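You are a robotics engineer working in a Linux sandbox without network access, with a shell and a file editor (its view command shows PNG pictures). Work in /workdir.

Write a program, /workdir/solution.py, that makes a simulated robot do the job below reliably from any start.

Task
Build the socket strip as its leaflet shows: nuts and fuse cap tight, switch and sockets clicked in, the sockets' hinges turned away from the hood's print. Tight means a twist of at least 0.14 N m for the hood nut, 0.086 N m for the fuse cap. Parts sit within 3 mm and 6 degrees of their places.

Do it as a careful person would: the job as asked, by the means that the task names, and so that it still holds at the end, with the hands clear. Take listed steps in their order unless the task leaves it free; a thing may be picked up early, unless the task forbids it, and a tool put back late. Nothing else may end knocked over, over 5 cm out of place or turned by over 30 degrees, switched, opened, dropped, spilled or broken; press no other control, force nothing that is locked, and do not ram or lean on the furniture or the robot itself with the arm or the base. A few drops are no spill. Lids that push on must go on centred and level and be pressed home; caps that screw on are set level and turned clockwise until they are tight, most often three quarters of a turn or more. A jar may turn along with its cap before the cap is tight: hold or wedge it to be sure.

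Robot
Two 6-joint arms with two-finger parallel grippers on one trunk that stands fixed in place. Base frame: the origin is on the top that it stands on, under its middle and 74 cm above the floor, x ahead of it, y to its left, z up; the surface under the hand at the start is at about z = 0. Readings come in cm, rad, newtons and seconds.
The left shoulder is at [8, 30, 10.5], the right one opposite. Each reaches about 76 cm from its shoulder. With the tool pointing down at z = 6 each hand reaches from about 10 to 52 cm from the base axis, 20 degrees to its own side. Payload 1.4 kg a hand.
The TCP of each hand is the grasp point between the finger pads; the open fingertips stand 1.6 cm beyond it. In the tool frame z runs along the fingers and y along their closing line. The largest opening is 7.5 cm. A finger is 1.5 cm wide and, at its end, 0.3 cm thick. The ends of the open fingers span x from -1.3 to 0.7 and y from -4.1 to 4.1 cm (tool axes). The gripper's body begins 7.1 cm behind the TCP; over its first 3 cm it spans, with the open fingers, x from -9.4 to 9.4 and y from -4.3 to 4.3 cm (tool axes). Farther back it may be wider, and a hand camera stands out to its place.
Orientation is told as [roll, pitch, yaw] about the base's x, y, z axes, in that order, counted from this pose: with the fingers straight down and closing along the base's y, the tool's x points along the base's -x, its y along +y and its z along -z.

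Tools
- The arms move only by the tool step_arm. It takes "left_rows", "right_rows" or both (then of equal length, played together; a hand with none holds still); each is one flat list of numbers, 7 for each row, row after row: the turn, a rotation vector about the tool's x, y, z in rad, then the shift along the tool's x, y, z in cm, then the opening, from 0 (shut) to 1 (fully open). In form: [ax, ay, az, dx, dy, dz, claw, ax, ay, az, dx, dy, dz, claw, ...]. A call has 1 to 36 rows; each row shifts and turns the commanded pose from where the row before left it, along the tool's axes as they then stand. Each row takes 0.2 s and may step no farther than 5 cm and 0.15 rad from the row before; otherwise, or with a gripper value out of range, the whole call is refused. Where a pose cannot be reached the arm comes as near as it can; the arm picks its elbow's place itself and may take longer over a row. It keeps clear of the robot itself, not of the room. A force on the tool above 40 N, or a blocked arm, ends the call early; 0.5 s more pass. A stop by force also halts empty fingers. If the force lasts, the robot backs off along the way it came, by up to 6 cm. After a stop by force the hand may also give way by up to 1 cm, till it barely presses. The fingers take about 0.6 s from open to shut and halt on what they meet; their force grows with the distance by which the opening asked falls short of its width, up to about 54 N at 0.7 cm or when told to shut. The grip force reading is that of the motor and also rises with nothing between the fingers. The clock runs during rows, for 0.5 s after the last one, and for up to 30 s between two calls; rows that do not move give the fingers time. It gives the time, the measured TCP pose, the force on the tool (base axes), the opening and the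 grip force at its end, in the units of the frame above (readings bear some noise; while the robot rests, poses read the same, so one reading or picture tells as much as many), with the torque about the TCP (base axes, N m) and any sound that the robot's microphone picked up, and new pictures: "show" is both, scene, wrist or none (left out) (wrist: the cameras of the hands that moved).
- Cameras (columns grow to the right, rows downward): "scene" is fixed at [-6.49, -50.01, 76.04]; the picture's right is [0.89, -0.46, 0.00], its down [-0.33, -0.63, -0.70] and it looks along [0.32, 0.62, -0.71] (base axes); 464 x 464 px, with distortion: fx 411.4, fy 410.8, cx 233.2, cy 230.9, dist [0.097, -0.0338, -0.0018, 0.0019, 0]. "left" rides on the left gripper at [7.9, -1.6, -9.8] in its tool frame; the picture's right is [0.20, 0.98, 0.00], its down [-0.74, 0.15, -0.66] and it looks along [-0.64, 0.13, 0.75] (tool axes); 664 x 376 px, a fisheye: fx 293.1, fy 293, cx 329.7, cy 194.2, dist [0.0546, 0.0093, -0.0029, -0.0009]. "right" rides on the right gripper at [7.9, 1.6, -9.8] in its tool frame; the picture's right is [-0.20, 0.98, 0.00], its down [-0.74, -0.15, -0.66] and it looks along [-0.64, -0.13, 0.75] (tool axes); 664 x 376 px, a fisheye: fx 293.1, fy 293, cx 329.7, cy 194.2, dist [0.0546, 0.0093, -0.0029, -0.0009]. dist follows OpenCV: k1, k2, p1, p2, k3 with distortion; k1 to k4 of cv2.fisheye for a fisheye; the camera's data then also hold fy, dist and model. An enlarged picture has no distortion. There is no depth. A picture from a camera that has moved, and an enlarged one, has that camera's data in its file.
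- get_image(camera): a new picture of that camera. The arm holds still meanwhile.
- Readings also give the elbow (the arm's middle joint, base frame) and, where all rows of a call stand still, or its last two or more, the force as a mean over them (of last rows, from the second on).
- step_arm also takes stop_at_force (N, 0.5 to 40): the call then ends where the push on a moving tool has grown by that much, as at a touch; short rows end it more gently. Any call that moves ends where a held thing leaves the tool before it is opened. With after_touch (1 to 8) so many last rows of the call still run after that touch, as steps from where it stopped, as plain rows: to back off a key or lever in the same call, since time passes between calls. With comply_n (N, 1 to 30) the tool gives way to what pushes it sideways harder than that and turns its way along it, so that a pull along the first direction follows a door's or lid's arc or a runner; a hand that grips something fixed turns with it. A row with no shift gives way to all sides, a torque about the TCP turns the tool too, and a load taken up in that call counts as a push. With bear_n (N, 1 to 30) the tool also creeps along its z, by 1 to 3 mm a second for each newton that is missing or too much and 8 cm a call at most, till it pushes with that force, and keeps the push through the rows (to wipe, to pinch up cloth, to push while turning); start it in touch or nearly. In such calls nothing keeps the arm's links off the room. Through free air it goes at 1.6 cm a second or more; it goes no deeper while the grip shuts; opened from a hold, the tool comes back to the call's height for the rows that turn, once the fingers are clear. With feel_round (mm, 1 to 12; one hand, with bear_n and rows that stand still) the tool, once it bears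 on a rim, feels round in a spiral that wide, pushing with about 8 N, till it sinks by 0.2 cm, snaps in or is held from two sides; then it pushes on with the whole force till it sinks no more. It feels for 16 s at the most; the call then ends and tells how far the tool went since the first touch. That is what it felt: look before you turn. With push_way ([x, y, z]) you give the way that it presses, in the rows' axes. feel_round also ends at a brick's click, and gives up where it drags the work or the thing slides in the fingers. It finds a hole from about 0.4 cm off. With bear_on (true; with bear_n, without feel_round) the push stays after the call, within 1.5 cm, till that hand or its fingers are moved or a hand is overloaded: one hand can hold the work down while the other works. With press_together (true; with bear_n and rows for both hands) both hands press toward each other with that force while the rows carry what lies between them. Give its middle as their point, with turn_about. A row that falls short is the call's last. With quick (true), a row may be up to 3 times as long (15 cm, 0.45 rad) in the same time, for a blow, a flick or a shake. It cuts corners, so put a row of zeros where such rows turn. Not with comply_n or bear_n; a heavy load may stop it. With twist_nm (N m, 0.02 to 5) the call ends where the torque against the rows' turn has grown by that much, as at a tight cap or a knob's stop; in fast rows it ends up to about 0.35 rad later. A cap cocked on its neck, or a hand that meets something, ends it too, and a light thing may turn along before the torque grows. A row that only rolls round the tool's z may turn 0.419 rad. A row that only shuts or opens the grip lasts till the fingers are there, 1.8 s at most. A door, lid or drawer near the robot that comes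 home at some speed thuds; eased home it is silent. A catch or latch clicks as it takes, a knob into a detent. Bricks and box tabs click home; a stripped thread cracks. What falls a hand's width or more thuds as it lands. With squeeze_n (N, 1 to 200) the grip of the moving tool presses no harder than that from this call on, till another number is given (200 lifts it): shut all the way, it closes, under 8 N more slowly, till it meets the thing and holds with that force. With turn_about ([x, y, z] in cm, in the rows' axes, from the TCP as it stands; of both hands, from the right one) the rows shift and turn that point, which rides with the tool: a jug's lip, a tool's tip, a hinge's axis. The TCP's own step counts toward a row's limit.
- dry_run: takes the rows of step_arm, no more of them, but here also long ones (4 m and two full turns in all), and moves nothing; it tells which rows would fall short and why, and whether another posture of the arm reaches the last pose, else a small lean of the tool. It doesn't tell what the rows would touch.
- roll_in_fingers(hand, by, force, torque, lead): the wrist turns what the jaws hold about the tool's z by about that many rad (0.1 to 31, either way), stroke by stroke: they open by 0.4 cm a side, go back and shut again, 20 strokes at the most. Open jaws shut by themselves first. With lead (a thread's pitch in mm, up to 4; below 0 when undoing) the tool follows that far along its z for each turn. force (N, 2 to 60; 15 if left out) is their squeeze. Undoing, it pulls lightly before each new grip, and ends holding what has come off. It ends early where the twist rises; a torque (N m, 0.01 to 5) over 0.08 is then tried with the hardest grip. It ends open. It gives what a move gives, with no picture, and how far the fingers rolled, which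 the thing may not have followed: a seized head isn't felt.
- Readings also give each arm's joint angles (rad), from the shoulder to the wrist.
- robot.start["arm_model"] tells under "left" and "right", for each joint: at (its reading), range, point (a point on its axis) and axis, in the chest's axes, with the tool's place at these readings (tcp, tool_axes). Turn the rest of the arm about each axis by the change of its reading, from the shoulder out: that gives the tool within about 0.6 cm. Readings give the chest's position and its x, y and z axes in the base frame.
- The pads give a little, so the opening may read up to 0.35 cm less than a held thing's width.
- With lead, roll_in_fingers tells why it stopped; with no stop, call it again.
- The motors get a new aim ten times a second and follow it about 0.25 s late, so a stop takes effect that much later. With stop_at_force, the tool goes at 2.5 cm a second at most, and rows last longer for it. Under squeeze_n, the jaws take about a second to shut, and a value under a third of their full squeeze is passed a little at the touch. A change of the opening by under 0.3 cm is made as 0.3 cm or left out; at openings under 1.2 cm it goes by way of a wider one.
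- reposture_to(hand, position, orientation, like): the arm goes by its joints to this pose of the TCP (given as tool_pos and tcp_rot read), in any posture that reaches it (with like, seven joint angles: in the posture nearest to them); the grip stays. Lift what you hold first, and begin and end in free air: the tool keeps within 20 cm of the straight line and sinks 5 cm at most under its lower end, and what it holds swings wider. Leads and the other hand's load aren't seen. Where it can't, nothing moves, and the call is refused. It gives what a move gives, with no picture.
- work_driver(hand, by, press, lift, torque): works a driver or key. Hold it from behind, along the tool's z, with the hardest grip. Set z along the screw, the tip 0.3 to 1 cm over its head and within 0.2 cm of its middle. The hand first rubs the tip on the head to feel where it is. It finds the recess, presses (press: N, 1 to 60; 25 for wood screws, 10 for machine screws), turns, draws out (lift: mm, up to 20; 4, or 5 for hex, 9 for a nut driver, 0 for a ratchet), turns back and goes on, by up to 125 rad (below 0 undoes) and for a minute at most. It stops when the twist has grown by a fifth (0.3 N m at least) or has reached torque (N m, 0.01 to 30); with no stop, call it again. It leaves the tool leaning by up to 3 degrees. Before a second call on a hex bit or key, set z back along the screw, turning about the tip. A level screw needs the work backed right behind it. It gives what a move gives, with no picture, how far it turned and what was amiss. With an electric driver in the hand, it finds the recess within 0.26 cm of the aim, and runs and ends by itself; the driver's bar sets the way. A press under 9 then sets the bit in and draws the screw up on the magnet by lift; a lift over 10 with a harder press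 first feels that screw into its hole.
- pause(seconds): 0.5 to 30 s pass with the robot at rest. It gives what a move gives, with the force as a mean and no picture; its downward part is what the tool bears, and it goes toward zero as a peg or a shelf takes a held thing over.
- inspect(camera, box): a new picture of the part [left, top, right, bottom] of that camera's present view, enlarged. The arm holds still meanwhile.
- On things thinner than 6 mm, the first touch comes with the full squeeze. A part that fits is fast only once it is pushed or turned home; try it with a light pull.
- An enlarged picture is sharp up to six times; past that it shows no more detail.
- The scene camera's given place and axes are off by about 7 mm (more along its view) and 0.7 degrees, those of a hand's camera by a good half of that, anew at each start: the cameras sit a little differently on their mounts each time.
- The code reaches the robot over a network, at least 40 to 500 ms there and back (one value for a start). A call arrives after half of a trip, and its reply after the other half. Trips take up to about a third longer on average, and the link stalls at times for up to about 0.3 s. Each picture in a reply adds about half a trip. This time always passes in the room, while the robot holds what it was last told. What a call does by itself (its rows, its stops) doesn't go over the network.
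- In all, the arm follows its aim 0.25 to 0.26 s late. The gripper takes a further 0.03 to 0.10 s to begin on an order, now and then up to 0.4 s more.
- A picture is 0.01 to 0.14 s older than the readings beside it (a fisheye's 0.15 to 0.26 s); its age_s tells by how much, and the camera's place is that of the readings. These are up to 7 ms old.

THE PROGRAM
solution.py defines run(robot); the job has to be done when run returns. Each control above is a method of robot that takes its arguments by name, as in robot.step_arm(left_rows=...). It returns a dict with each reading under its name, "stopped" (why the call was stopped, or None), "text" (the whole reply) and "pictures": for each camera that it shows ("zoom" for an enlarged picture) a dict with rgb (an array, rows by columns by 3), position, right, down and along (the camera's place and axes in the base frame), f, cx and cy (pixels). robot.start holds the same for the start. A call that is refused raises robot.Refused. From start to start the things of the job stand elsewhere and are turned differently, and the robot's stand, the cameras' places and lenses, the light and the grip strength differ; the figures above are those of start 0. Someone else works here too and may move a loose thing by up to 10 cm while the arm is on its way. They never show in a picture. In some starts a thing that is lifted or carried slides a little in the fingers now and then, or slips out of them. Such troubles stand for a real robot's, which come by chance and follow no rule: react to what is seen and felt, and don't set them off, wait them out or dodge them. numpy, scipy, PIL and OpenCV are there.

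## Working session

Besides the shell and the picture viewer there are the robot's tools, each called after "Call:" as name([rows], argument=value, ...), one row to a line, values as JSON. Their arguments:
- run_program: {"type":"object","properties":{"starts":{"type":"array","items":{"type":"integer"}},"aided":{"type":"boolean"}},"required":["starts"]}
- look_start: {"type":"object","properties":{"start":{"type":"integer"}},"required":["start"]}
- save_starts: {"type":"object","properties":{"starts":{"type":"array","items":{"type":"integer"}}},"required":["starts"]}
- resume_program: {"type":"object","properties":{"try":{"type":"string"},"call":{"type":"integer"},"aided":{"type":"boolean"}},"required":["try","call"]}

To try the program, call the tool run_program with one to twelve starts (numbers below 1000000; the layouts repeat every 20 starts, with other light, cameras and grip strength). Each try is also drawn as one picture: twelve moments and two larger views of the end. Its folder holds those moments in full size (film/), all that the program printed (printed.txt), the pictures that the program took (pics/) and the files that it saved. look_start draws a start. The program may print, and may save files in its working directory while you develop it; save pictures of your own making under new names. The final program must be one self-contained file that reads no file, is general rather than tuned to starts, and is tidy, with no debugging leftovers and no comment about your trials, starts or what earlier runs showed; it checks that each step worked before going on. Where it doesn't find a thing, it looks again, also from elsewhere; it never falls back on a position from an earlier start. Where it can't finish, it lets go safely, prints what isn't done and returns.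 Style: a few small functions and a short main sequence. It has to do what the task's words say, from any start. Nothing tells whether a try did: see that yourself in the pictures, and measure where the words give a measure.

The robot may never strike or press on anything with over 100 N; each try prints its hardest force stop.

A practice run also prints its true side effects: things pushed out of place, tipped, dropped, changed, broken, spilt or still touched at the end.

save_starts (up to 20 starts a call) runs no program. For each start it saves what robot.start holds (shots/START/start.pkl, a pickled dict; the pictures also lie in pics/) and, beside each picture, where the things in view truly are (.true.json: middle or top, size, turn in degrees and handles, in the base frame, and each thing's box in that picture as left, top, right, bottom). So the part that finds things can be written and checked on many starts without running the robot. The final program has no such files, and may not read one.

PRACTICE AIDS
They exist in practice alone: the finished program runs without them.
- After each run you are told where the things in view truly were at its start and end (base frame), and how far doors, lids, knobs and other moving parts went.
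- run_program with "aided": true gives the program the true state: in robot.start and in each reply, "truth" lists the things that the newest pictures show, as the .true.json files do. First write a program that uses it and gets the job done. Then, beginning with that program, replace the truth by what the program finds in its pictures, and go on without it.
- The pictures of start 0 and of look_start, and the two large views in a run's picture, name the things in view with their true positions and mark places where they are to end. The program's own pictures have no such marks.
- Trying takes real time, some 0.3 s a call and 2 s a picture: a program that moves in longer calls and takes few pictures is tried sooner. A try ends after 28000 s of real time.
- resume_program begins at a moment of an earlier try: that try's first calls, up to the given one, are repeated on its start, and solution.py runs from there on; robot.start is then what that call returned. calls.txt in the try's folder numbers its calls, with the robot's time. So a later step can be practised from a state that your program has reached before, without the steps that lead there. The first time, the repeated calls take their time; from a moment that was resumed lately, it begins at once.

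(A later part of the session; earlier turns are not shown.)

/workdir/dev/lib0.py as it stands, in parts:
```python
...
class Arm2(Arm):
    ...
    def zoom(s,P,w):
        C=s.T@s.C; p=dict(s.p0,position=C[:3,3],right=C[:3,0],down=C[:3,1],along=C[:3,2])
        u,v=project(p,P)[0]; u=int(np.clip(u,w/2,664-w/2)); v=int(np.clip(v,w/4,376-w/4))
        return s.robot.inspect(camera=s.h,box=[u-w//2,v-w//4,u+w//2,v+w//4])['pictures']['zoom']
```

View /tmp/a.png

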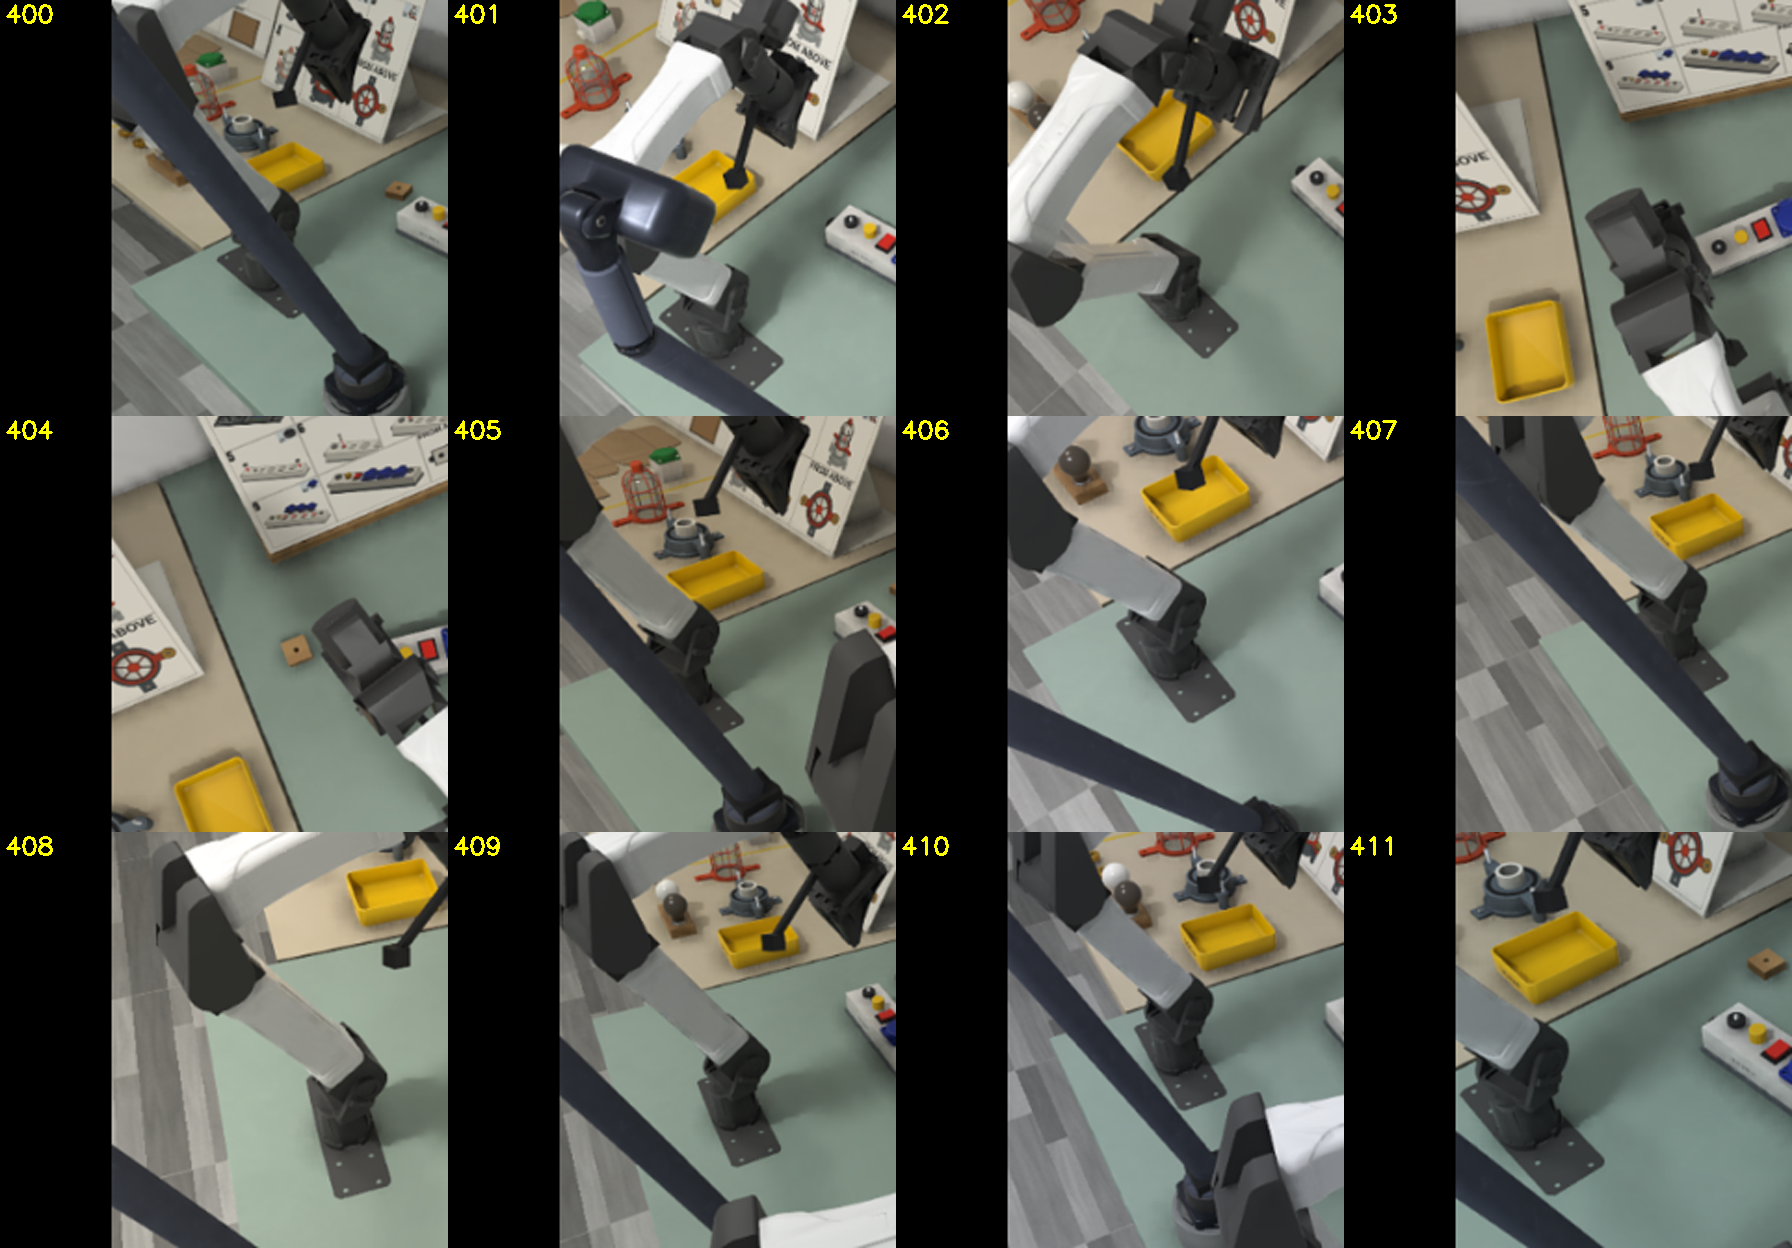

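```bash
cd /workdir && python3 - <<'E'
import cv2,glob,numpy as np
ims=[]
for s in range(400,412):
    f=sorted(glob.glob(f'/workdir/runs/052_start{s}/film/11_*.png'))[0]; im=cv2.imread(f)
    c=im[70:330,220:500]; c=cv2.resize(c,(448,416),interpolation=cv2.INTER_CUBIC)
    cv2.putText(c,str(s),(5,22),0,.8,(0,255,255),2); ims.append(c)
cv2.imwrite('/tmp/a.png',np.vstack([np.hstack(ims[i:i+4]) for i in (0,4,8)]))
E
ls runs/052_start400/pics | sed -n 7,30p | tr '\n' ' '; cat runs/052_start400/pics/$(ls runs/052_start400/pics | grep zoom | grep json | sed -n 30p)
```

```text
003_zoom.json 003_zoom.png 007_zoom.json 007_zoom.png 010_zoom.json 010_zoom.png 016_zoom.json 016_zoom.png 019_zoom.json 019_zoom.png 023_zoom.json 023_zoom.png 026_zoom.json 026_zoom.png 030_zoom.json 030_zoom.png 033_zoom.json 033_zoom.png 038_zoom.json 038_zoom.png 043_zoom.json 043_zoom.png 048_zoom.json 048_zoom.png {"position": [18.96, 44.29, 18.61], "right": [0.2465, 0.9684, -0.0391], "down": [0.7368, -0.1611, 0.6567], "along": [0.6296, -0.1907, -0.7532], "f": 463.3, "cx": 327.7, "cy": 390.3, "age_s": 0.23}
```

View /tmp/a.png

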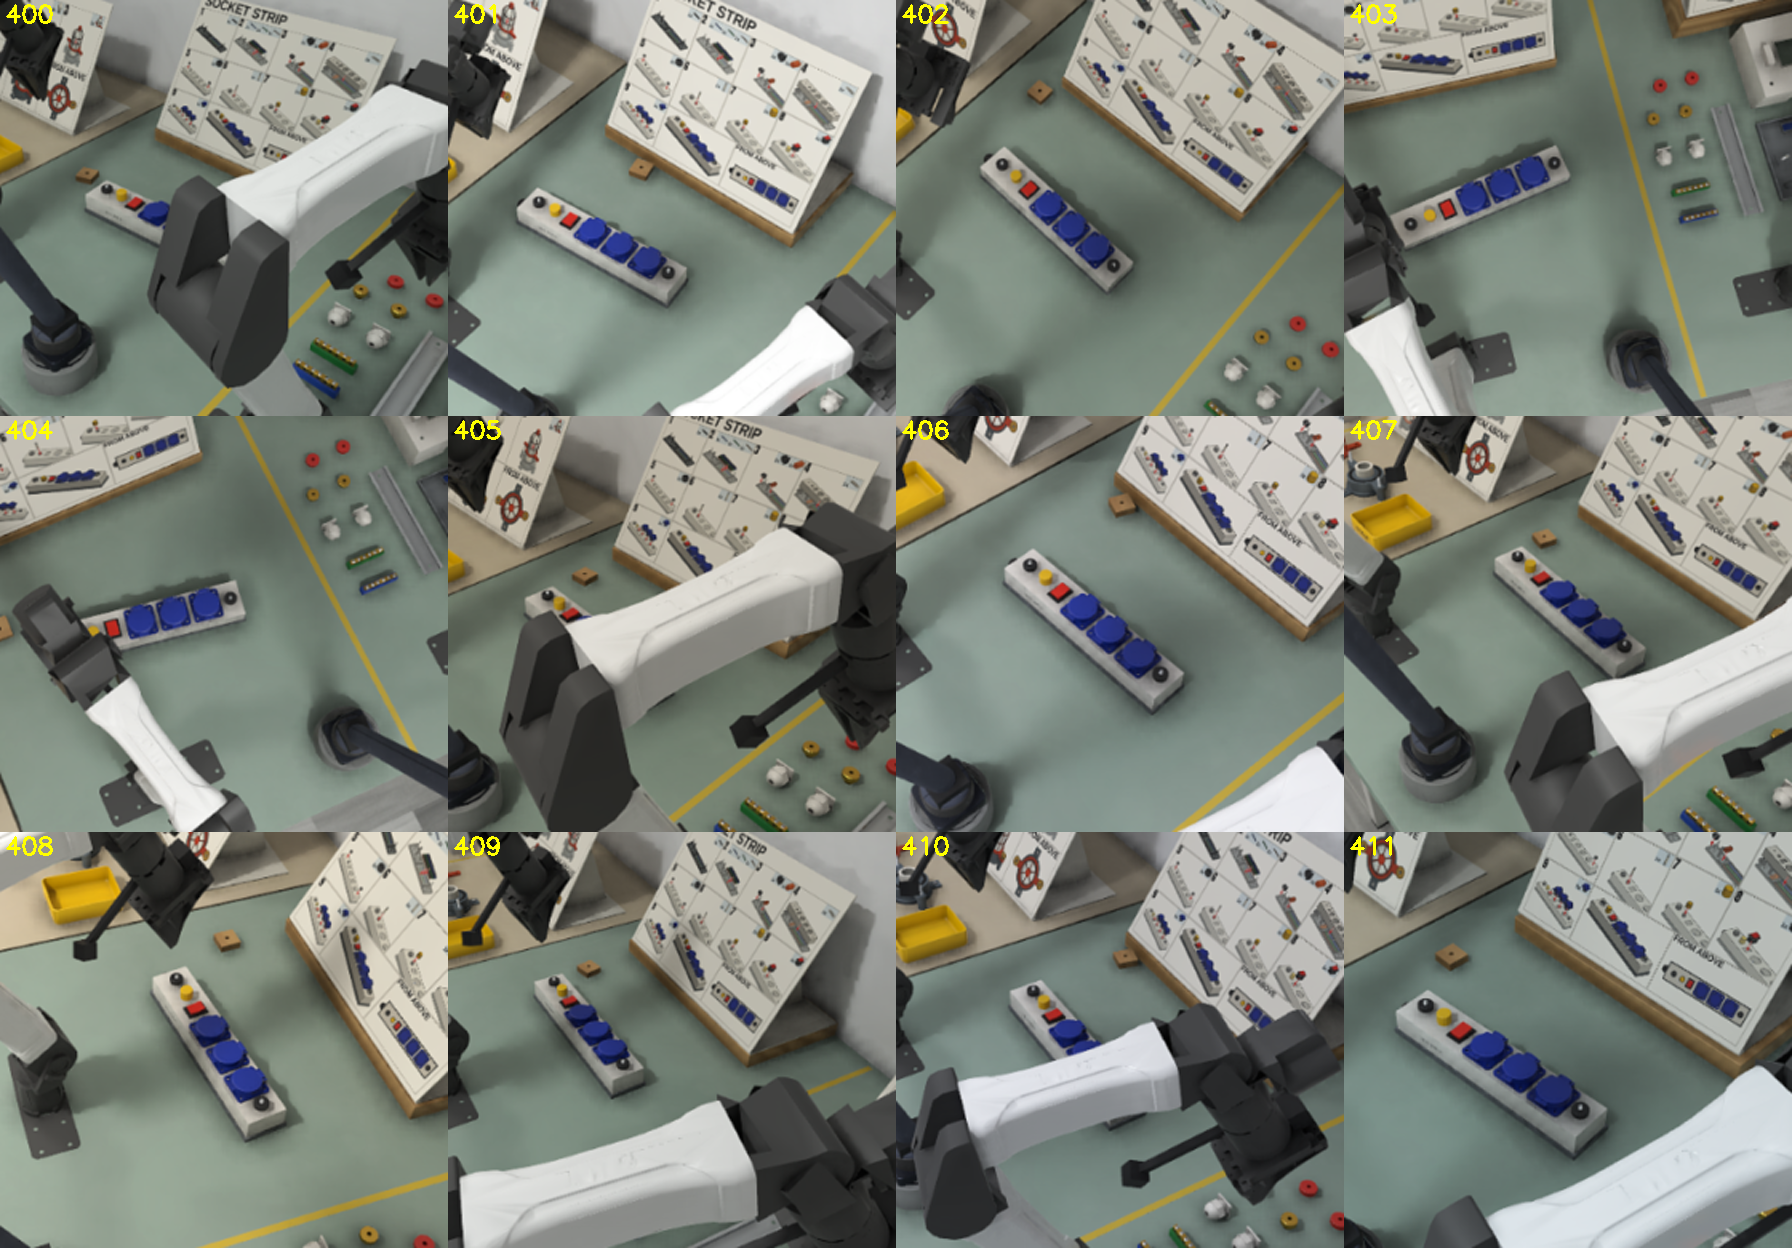

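```bash
cd /workdir && cat > /tmp/sheet.py <<'E'
import cv2,glob,sys,numpy as np
s,a,b=map(int,sys.argv[1:4]); fs=[f for f in sorted(glob.glob(f'/workdir/runs/{sys.argv[4] if sys.argv[4:] else "052"}_start{s}/pics/*zoom.png')) if a<=int(f.split('/')[-1].split('_')[0])<=b]
ims=[]
for f in fs:
    im=cv2.imread(f); k=200/max(im.shape[:2]); im=cv2.resize(im,None,fx=k,fy=k,interpolation=cv2.INTER_AREA); c=np.zeros((200,200,3),np.uint8); c[:im.shape[0],:im.shape[1]]=im
    cv2.putText(c,f.split('/')[-1][:3],(3,16),0,.55,(0,255,255),2); ims.append(c)
while len(ims)%9: ims.append(ims[0]*0)
cv2.imwrite('/tmp/a.png',np.vstack([np.hstack(ims[i:i+9]) for i in range(0,len(ims),9)]))
E
python3 /tmp/sheet.py 400 90 260
```

```text
(no output)
```

View /tmp/a.png

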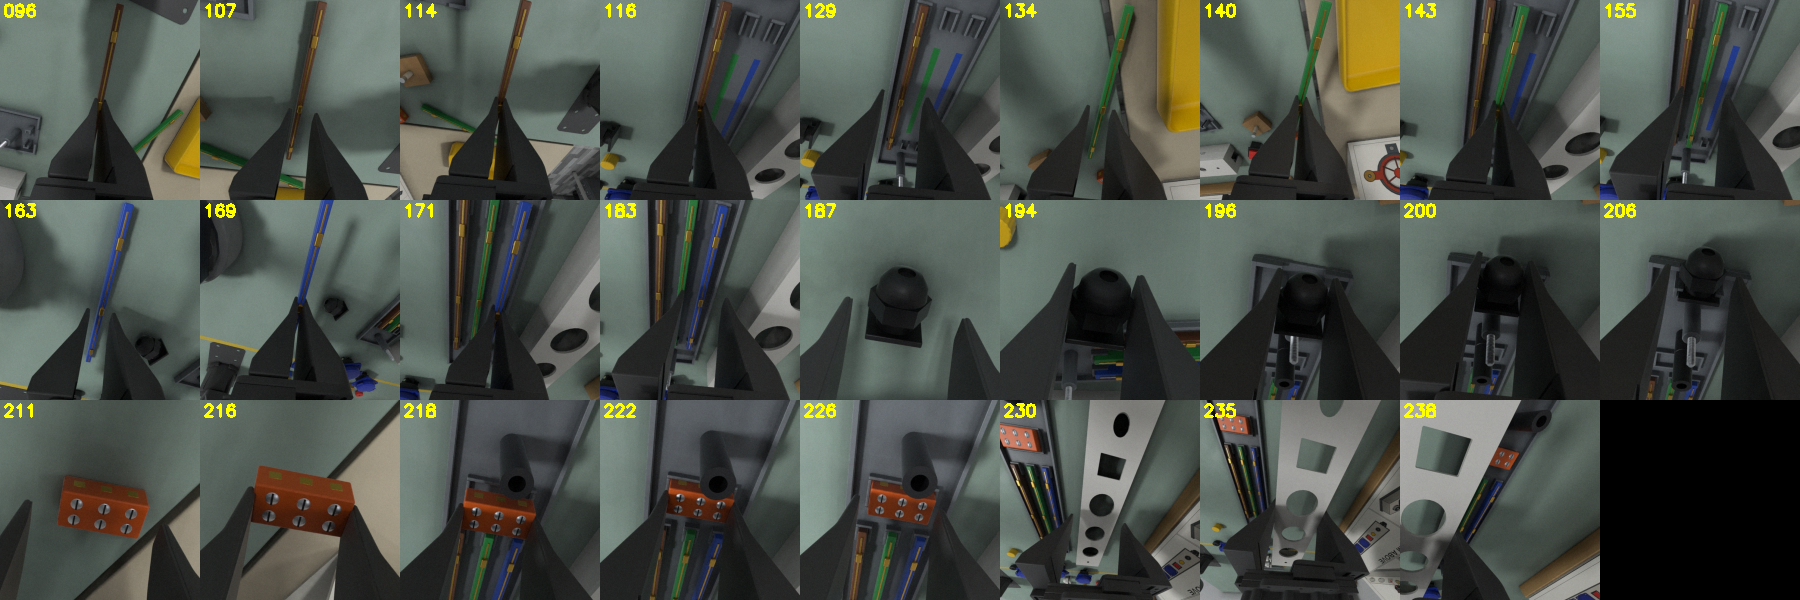

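```bash
cd /workdir && cat > /tmp/hid.py <<'E'
import cv2,glob,sys,numpy as np
def load(s): return [(f.split('/')[-1][:3],cv2.imread(f)) for f in sorted(glob.glob(f'/workdir/runs/{RUN}_start{s}/pics/*zoom.png'))]
def frac(im,lo,hi,s=140,v=60):
    h=cv2.cvtColor(im,cv2.COLOR_BGR2HSV); return ((h[...,0]>=lo)&(h[...,0]<=hi)&(h[...,1]>s)&(h[...,2]>v)).mean()
def tile(s,n,im,what):
    k=300/max(im.shape[:2]); im=cv2.resize(im,None,fx=k,fy=k,interpolation=cv2.INTER_AREA); c=np.zeros((300,300,3),np.uint8); c[:im.shape[0],:im.shape[1]]=(255*(im/255)**.7)
    cv2.putText(c,f'{s} {what} {n}',(3,16),0,.55,(0,255,255),2); return c
RUN=sys.argv[1]; out=[]
for a in sys.argv[2:]:
    s,what=a.split(':'); P=load(s)
    o=[i for i,(n,im) in enumerate(P) if int(n)>130 and frac(im,3,11,170)>.03]; i=o[0]; j=i
    while j+1 in o: j+=1
    y=[k for k,(n,im) in enumerate(P) if k>j+12 and frac(im,18,28,170,90)>.02 and frac(im,60,95,20,40)>.3]
    k=dict(gland=i-1,block=j,blue=j+1,fuse=y[0]-1 if y else 0,nut=y[0]+4 if y else 0)[what]
    out.append(tile(s,*P[k],what))
while len(out)%6: out.append(out[0]*0)
cv2.imwrite('/tmp/a.png',np.vstack([np.hstack(out[i:i+6]) for i in range(0,len(out),6)]))
E
python3 /tmp/hid.py 052 402:block 405:gland 406:gland 406:block 407:gland 407:block 410:block 411:blue 401:fuse 409:fuse 404:nut
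```

```text
(no output)
```

View /tmp/a.png

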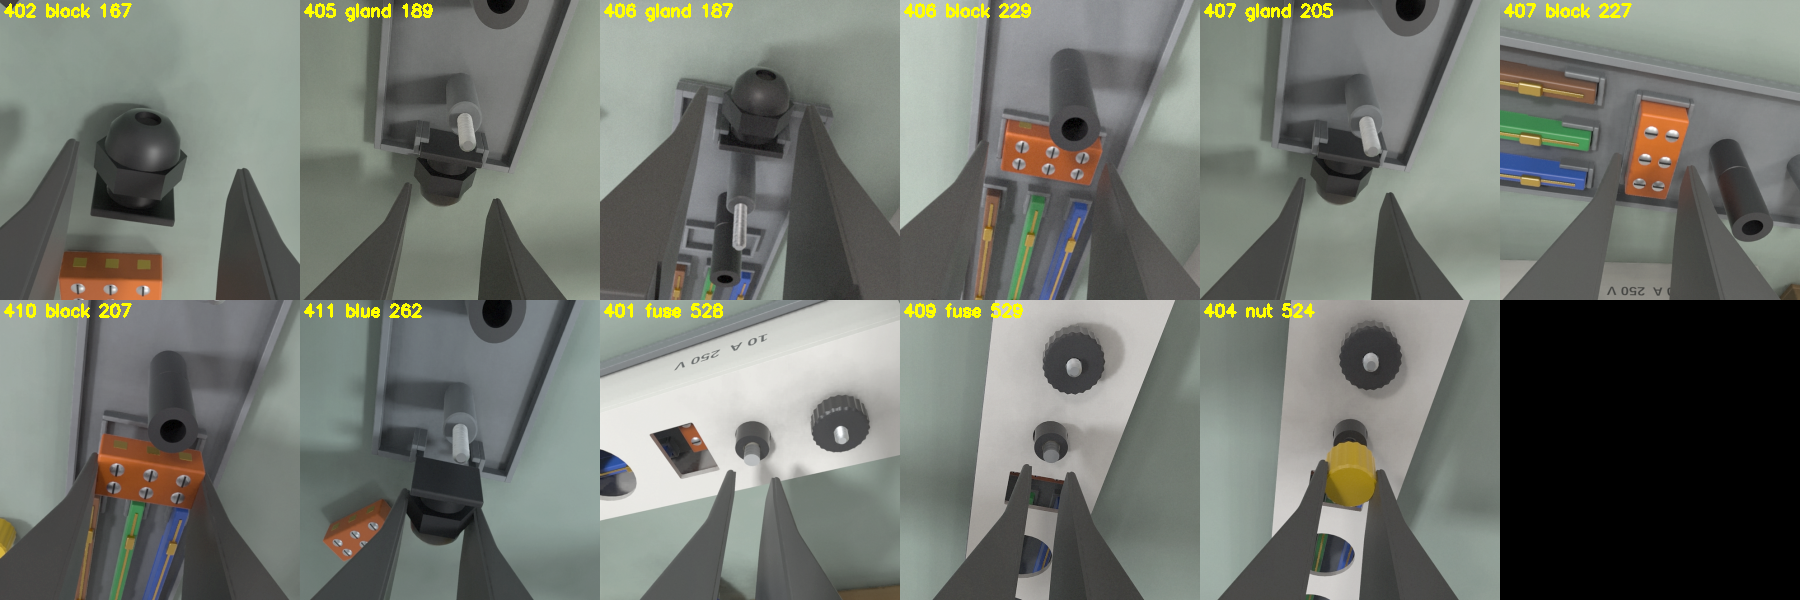

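```bash
cd /workdir && python3 /tmp/sheet.py 402 195 245 && cp /tmp/a.png /tmp/b1.png && python3 /tmp/sheet.py 410 200 240 && cp /tmp/a.png /tmp/b2.png && python3 /tmp/sheet.py 411 278 320 && python3 -c "
import cv2,numpy as np
cv2.imwrite('/tmp/a.png',np.vstack([cv2.imread(f) for f in ('/tmp/b1.png','/tmp/b2.png','/tmp/a.png')]))"
```

```text
(no output)
```

View /tmp/a.png

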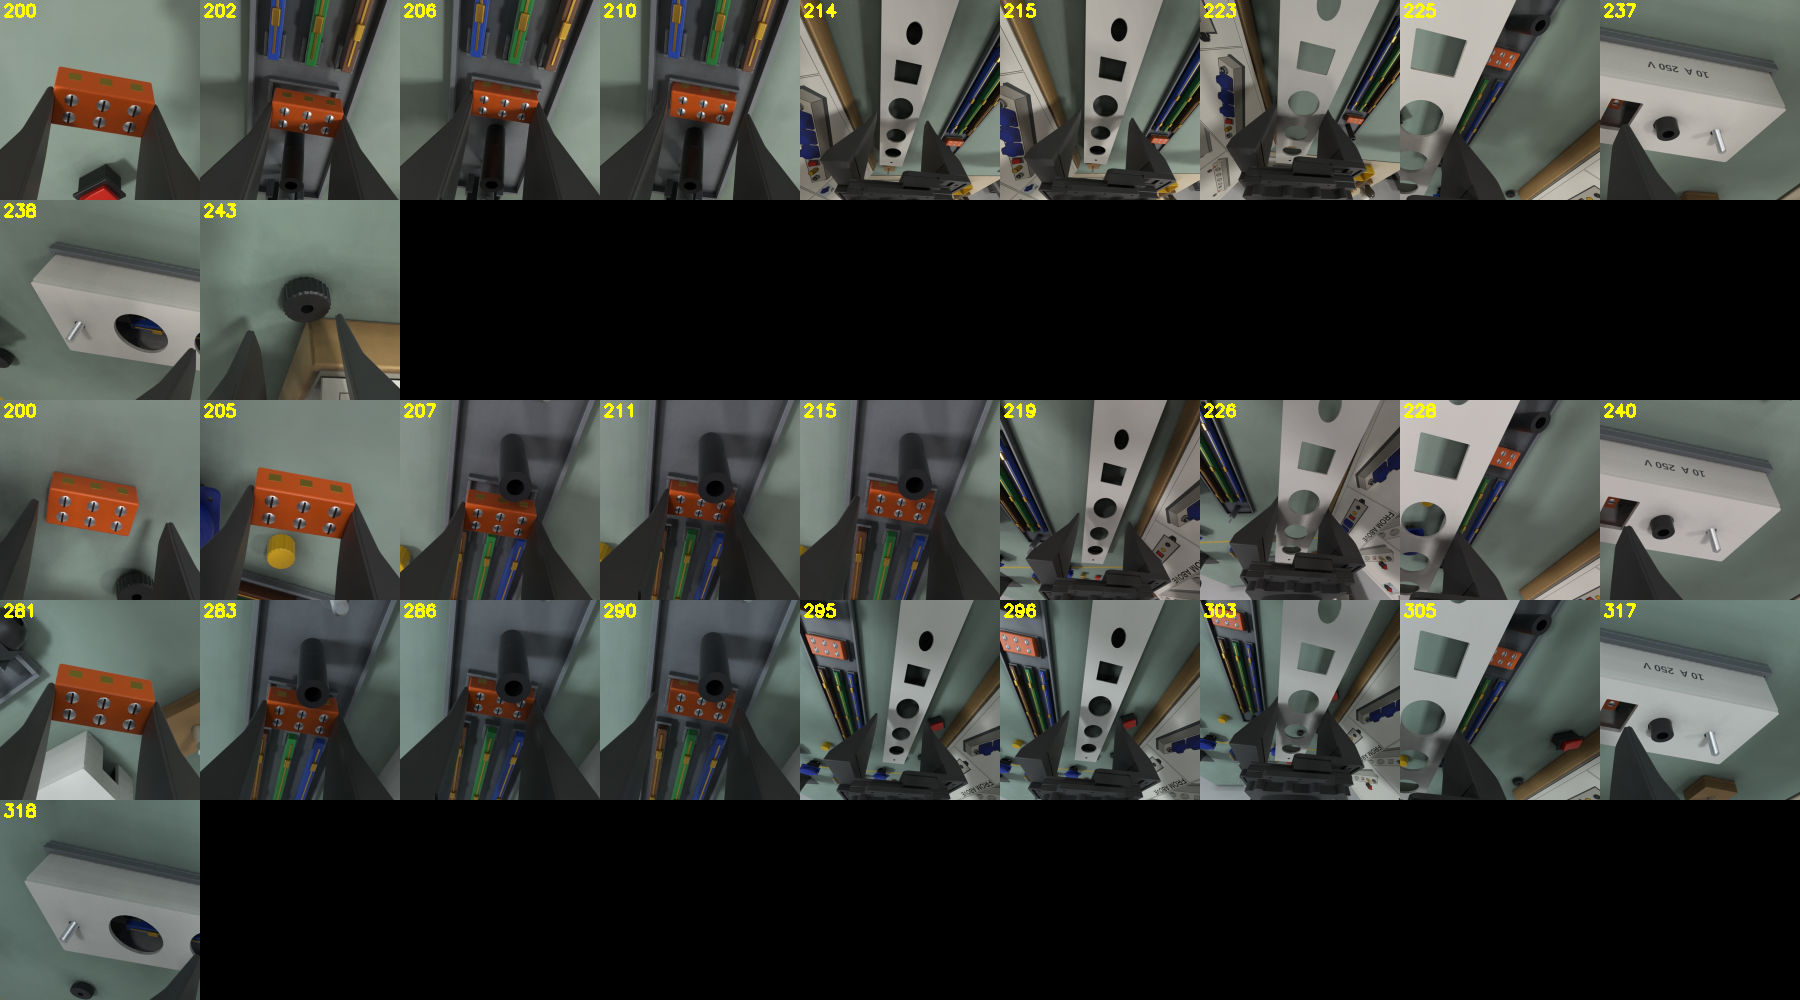

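```bash
cd /workdir && python3 /tmp/sheet.py 411 130 205 && cp /tmp/a.png /tmp/b1.png && python3 /tmp/sheet.py 411 320 350 && cp /tmp/a.png /tmp/b2.png && python3 /tmp/sheet.py 411 455 520 && cp /tmp/a.png /tmp/b3.png && python3 /tmp/sheet.py 401 215 275 && python3 -c "
import cv2,numpy as np
cv2.imwrite('/tmp/a.png',np.vstack([cv2.imread(f) for f in ('/tmp/b1.png','/tmp/b2.png','/tmp/b3.png','/tmp/a.png')]))"
```

```text
(no output)
```

View /tmp/a.png

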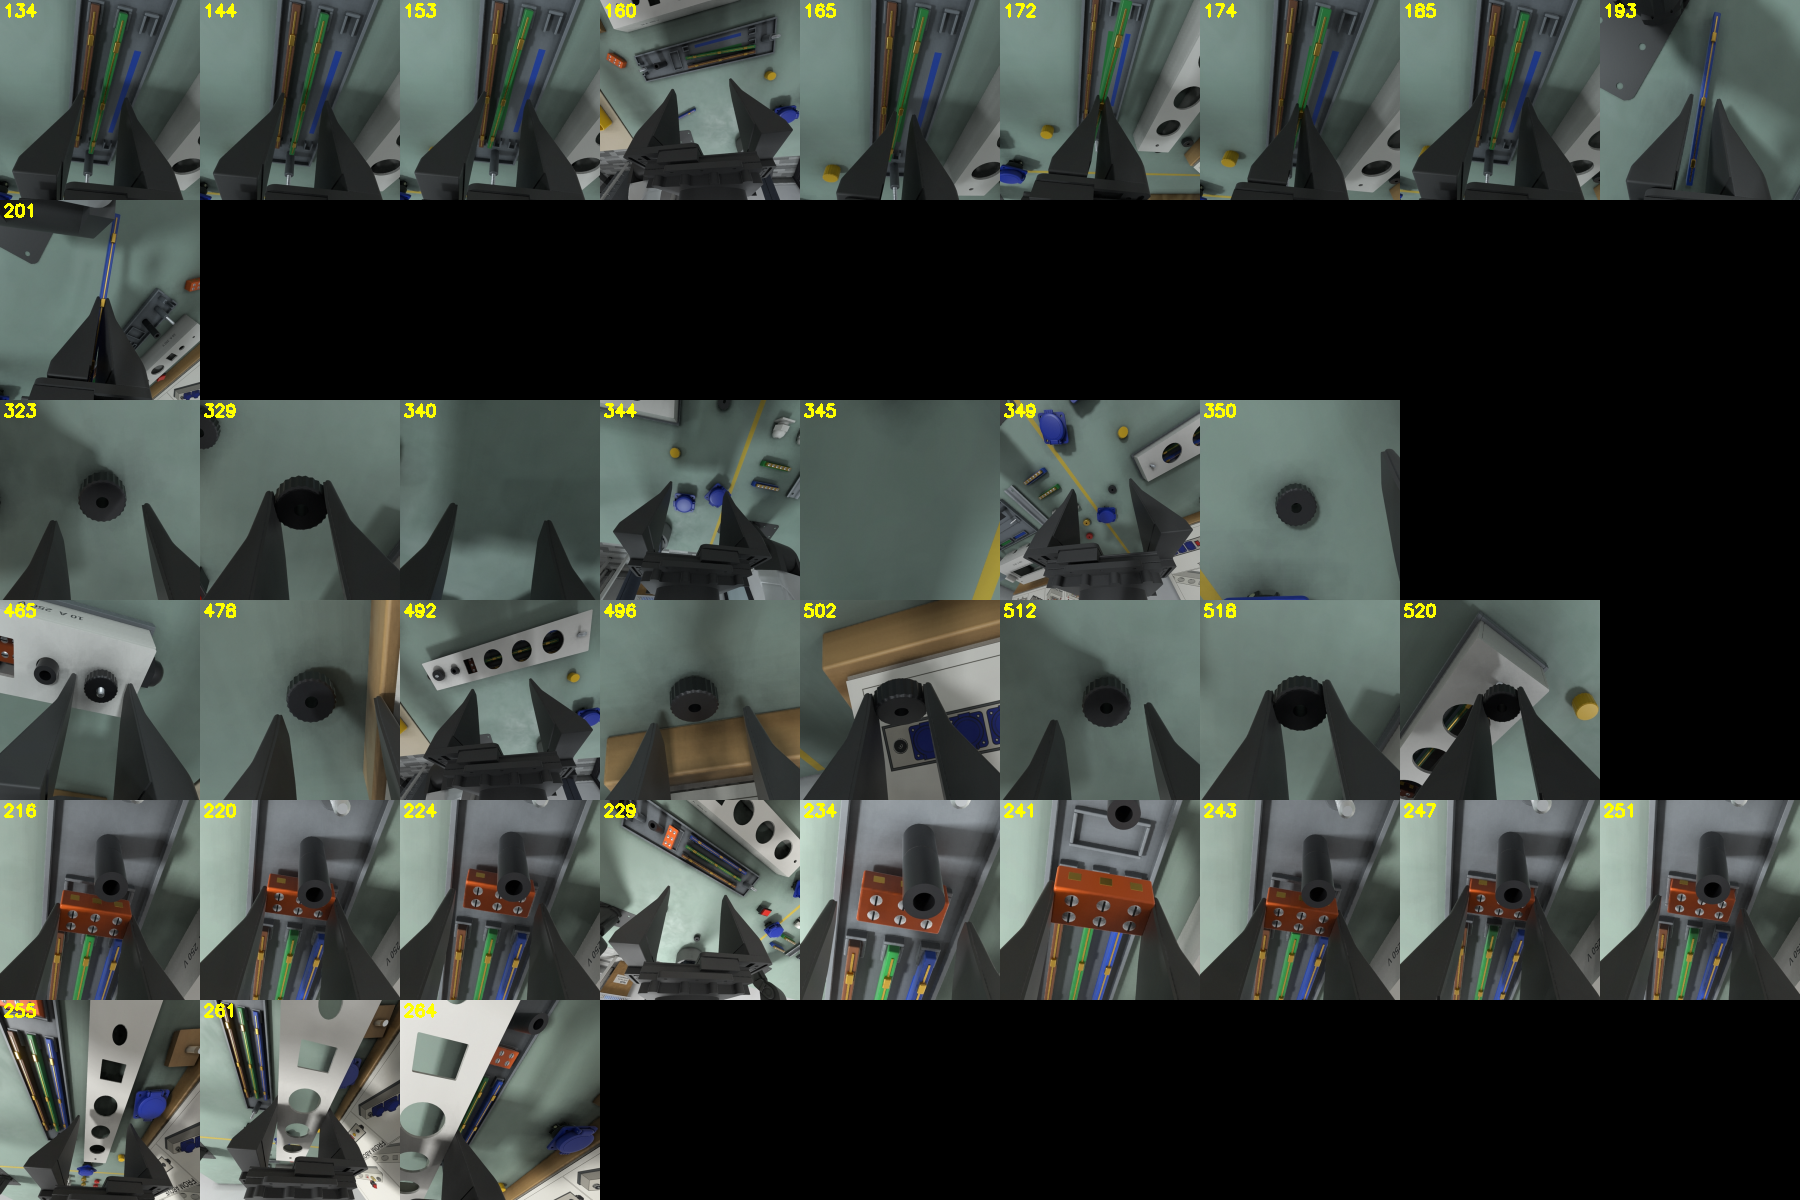

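```bash
cd /workdir && cmp solution.py dev/old/solution052.py && echo same
```

```text
same
```

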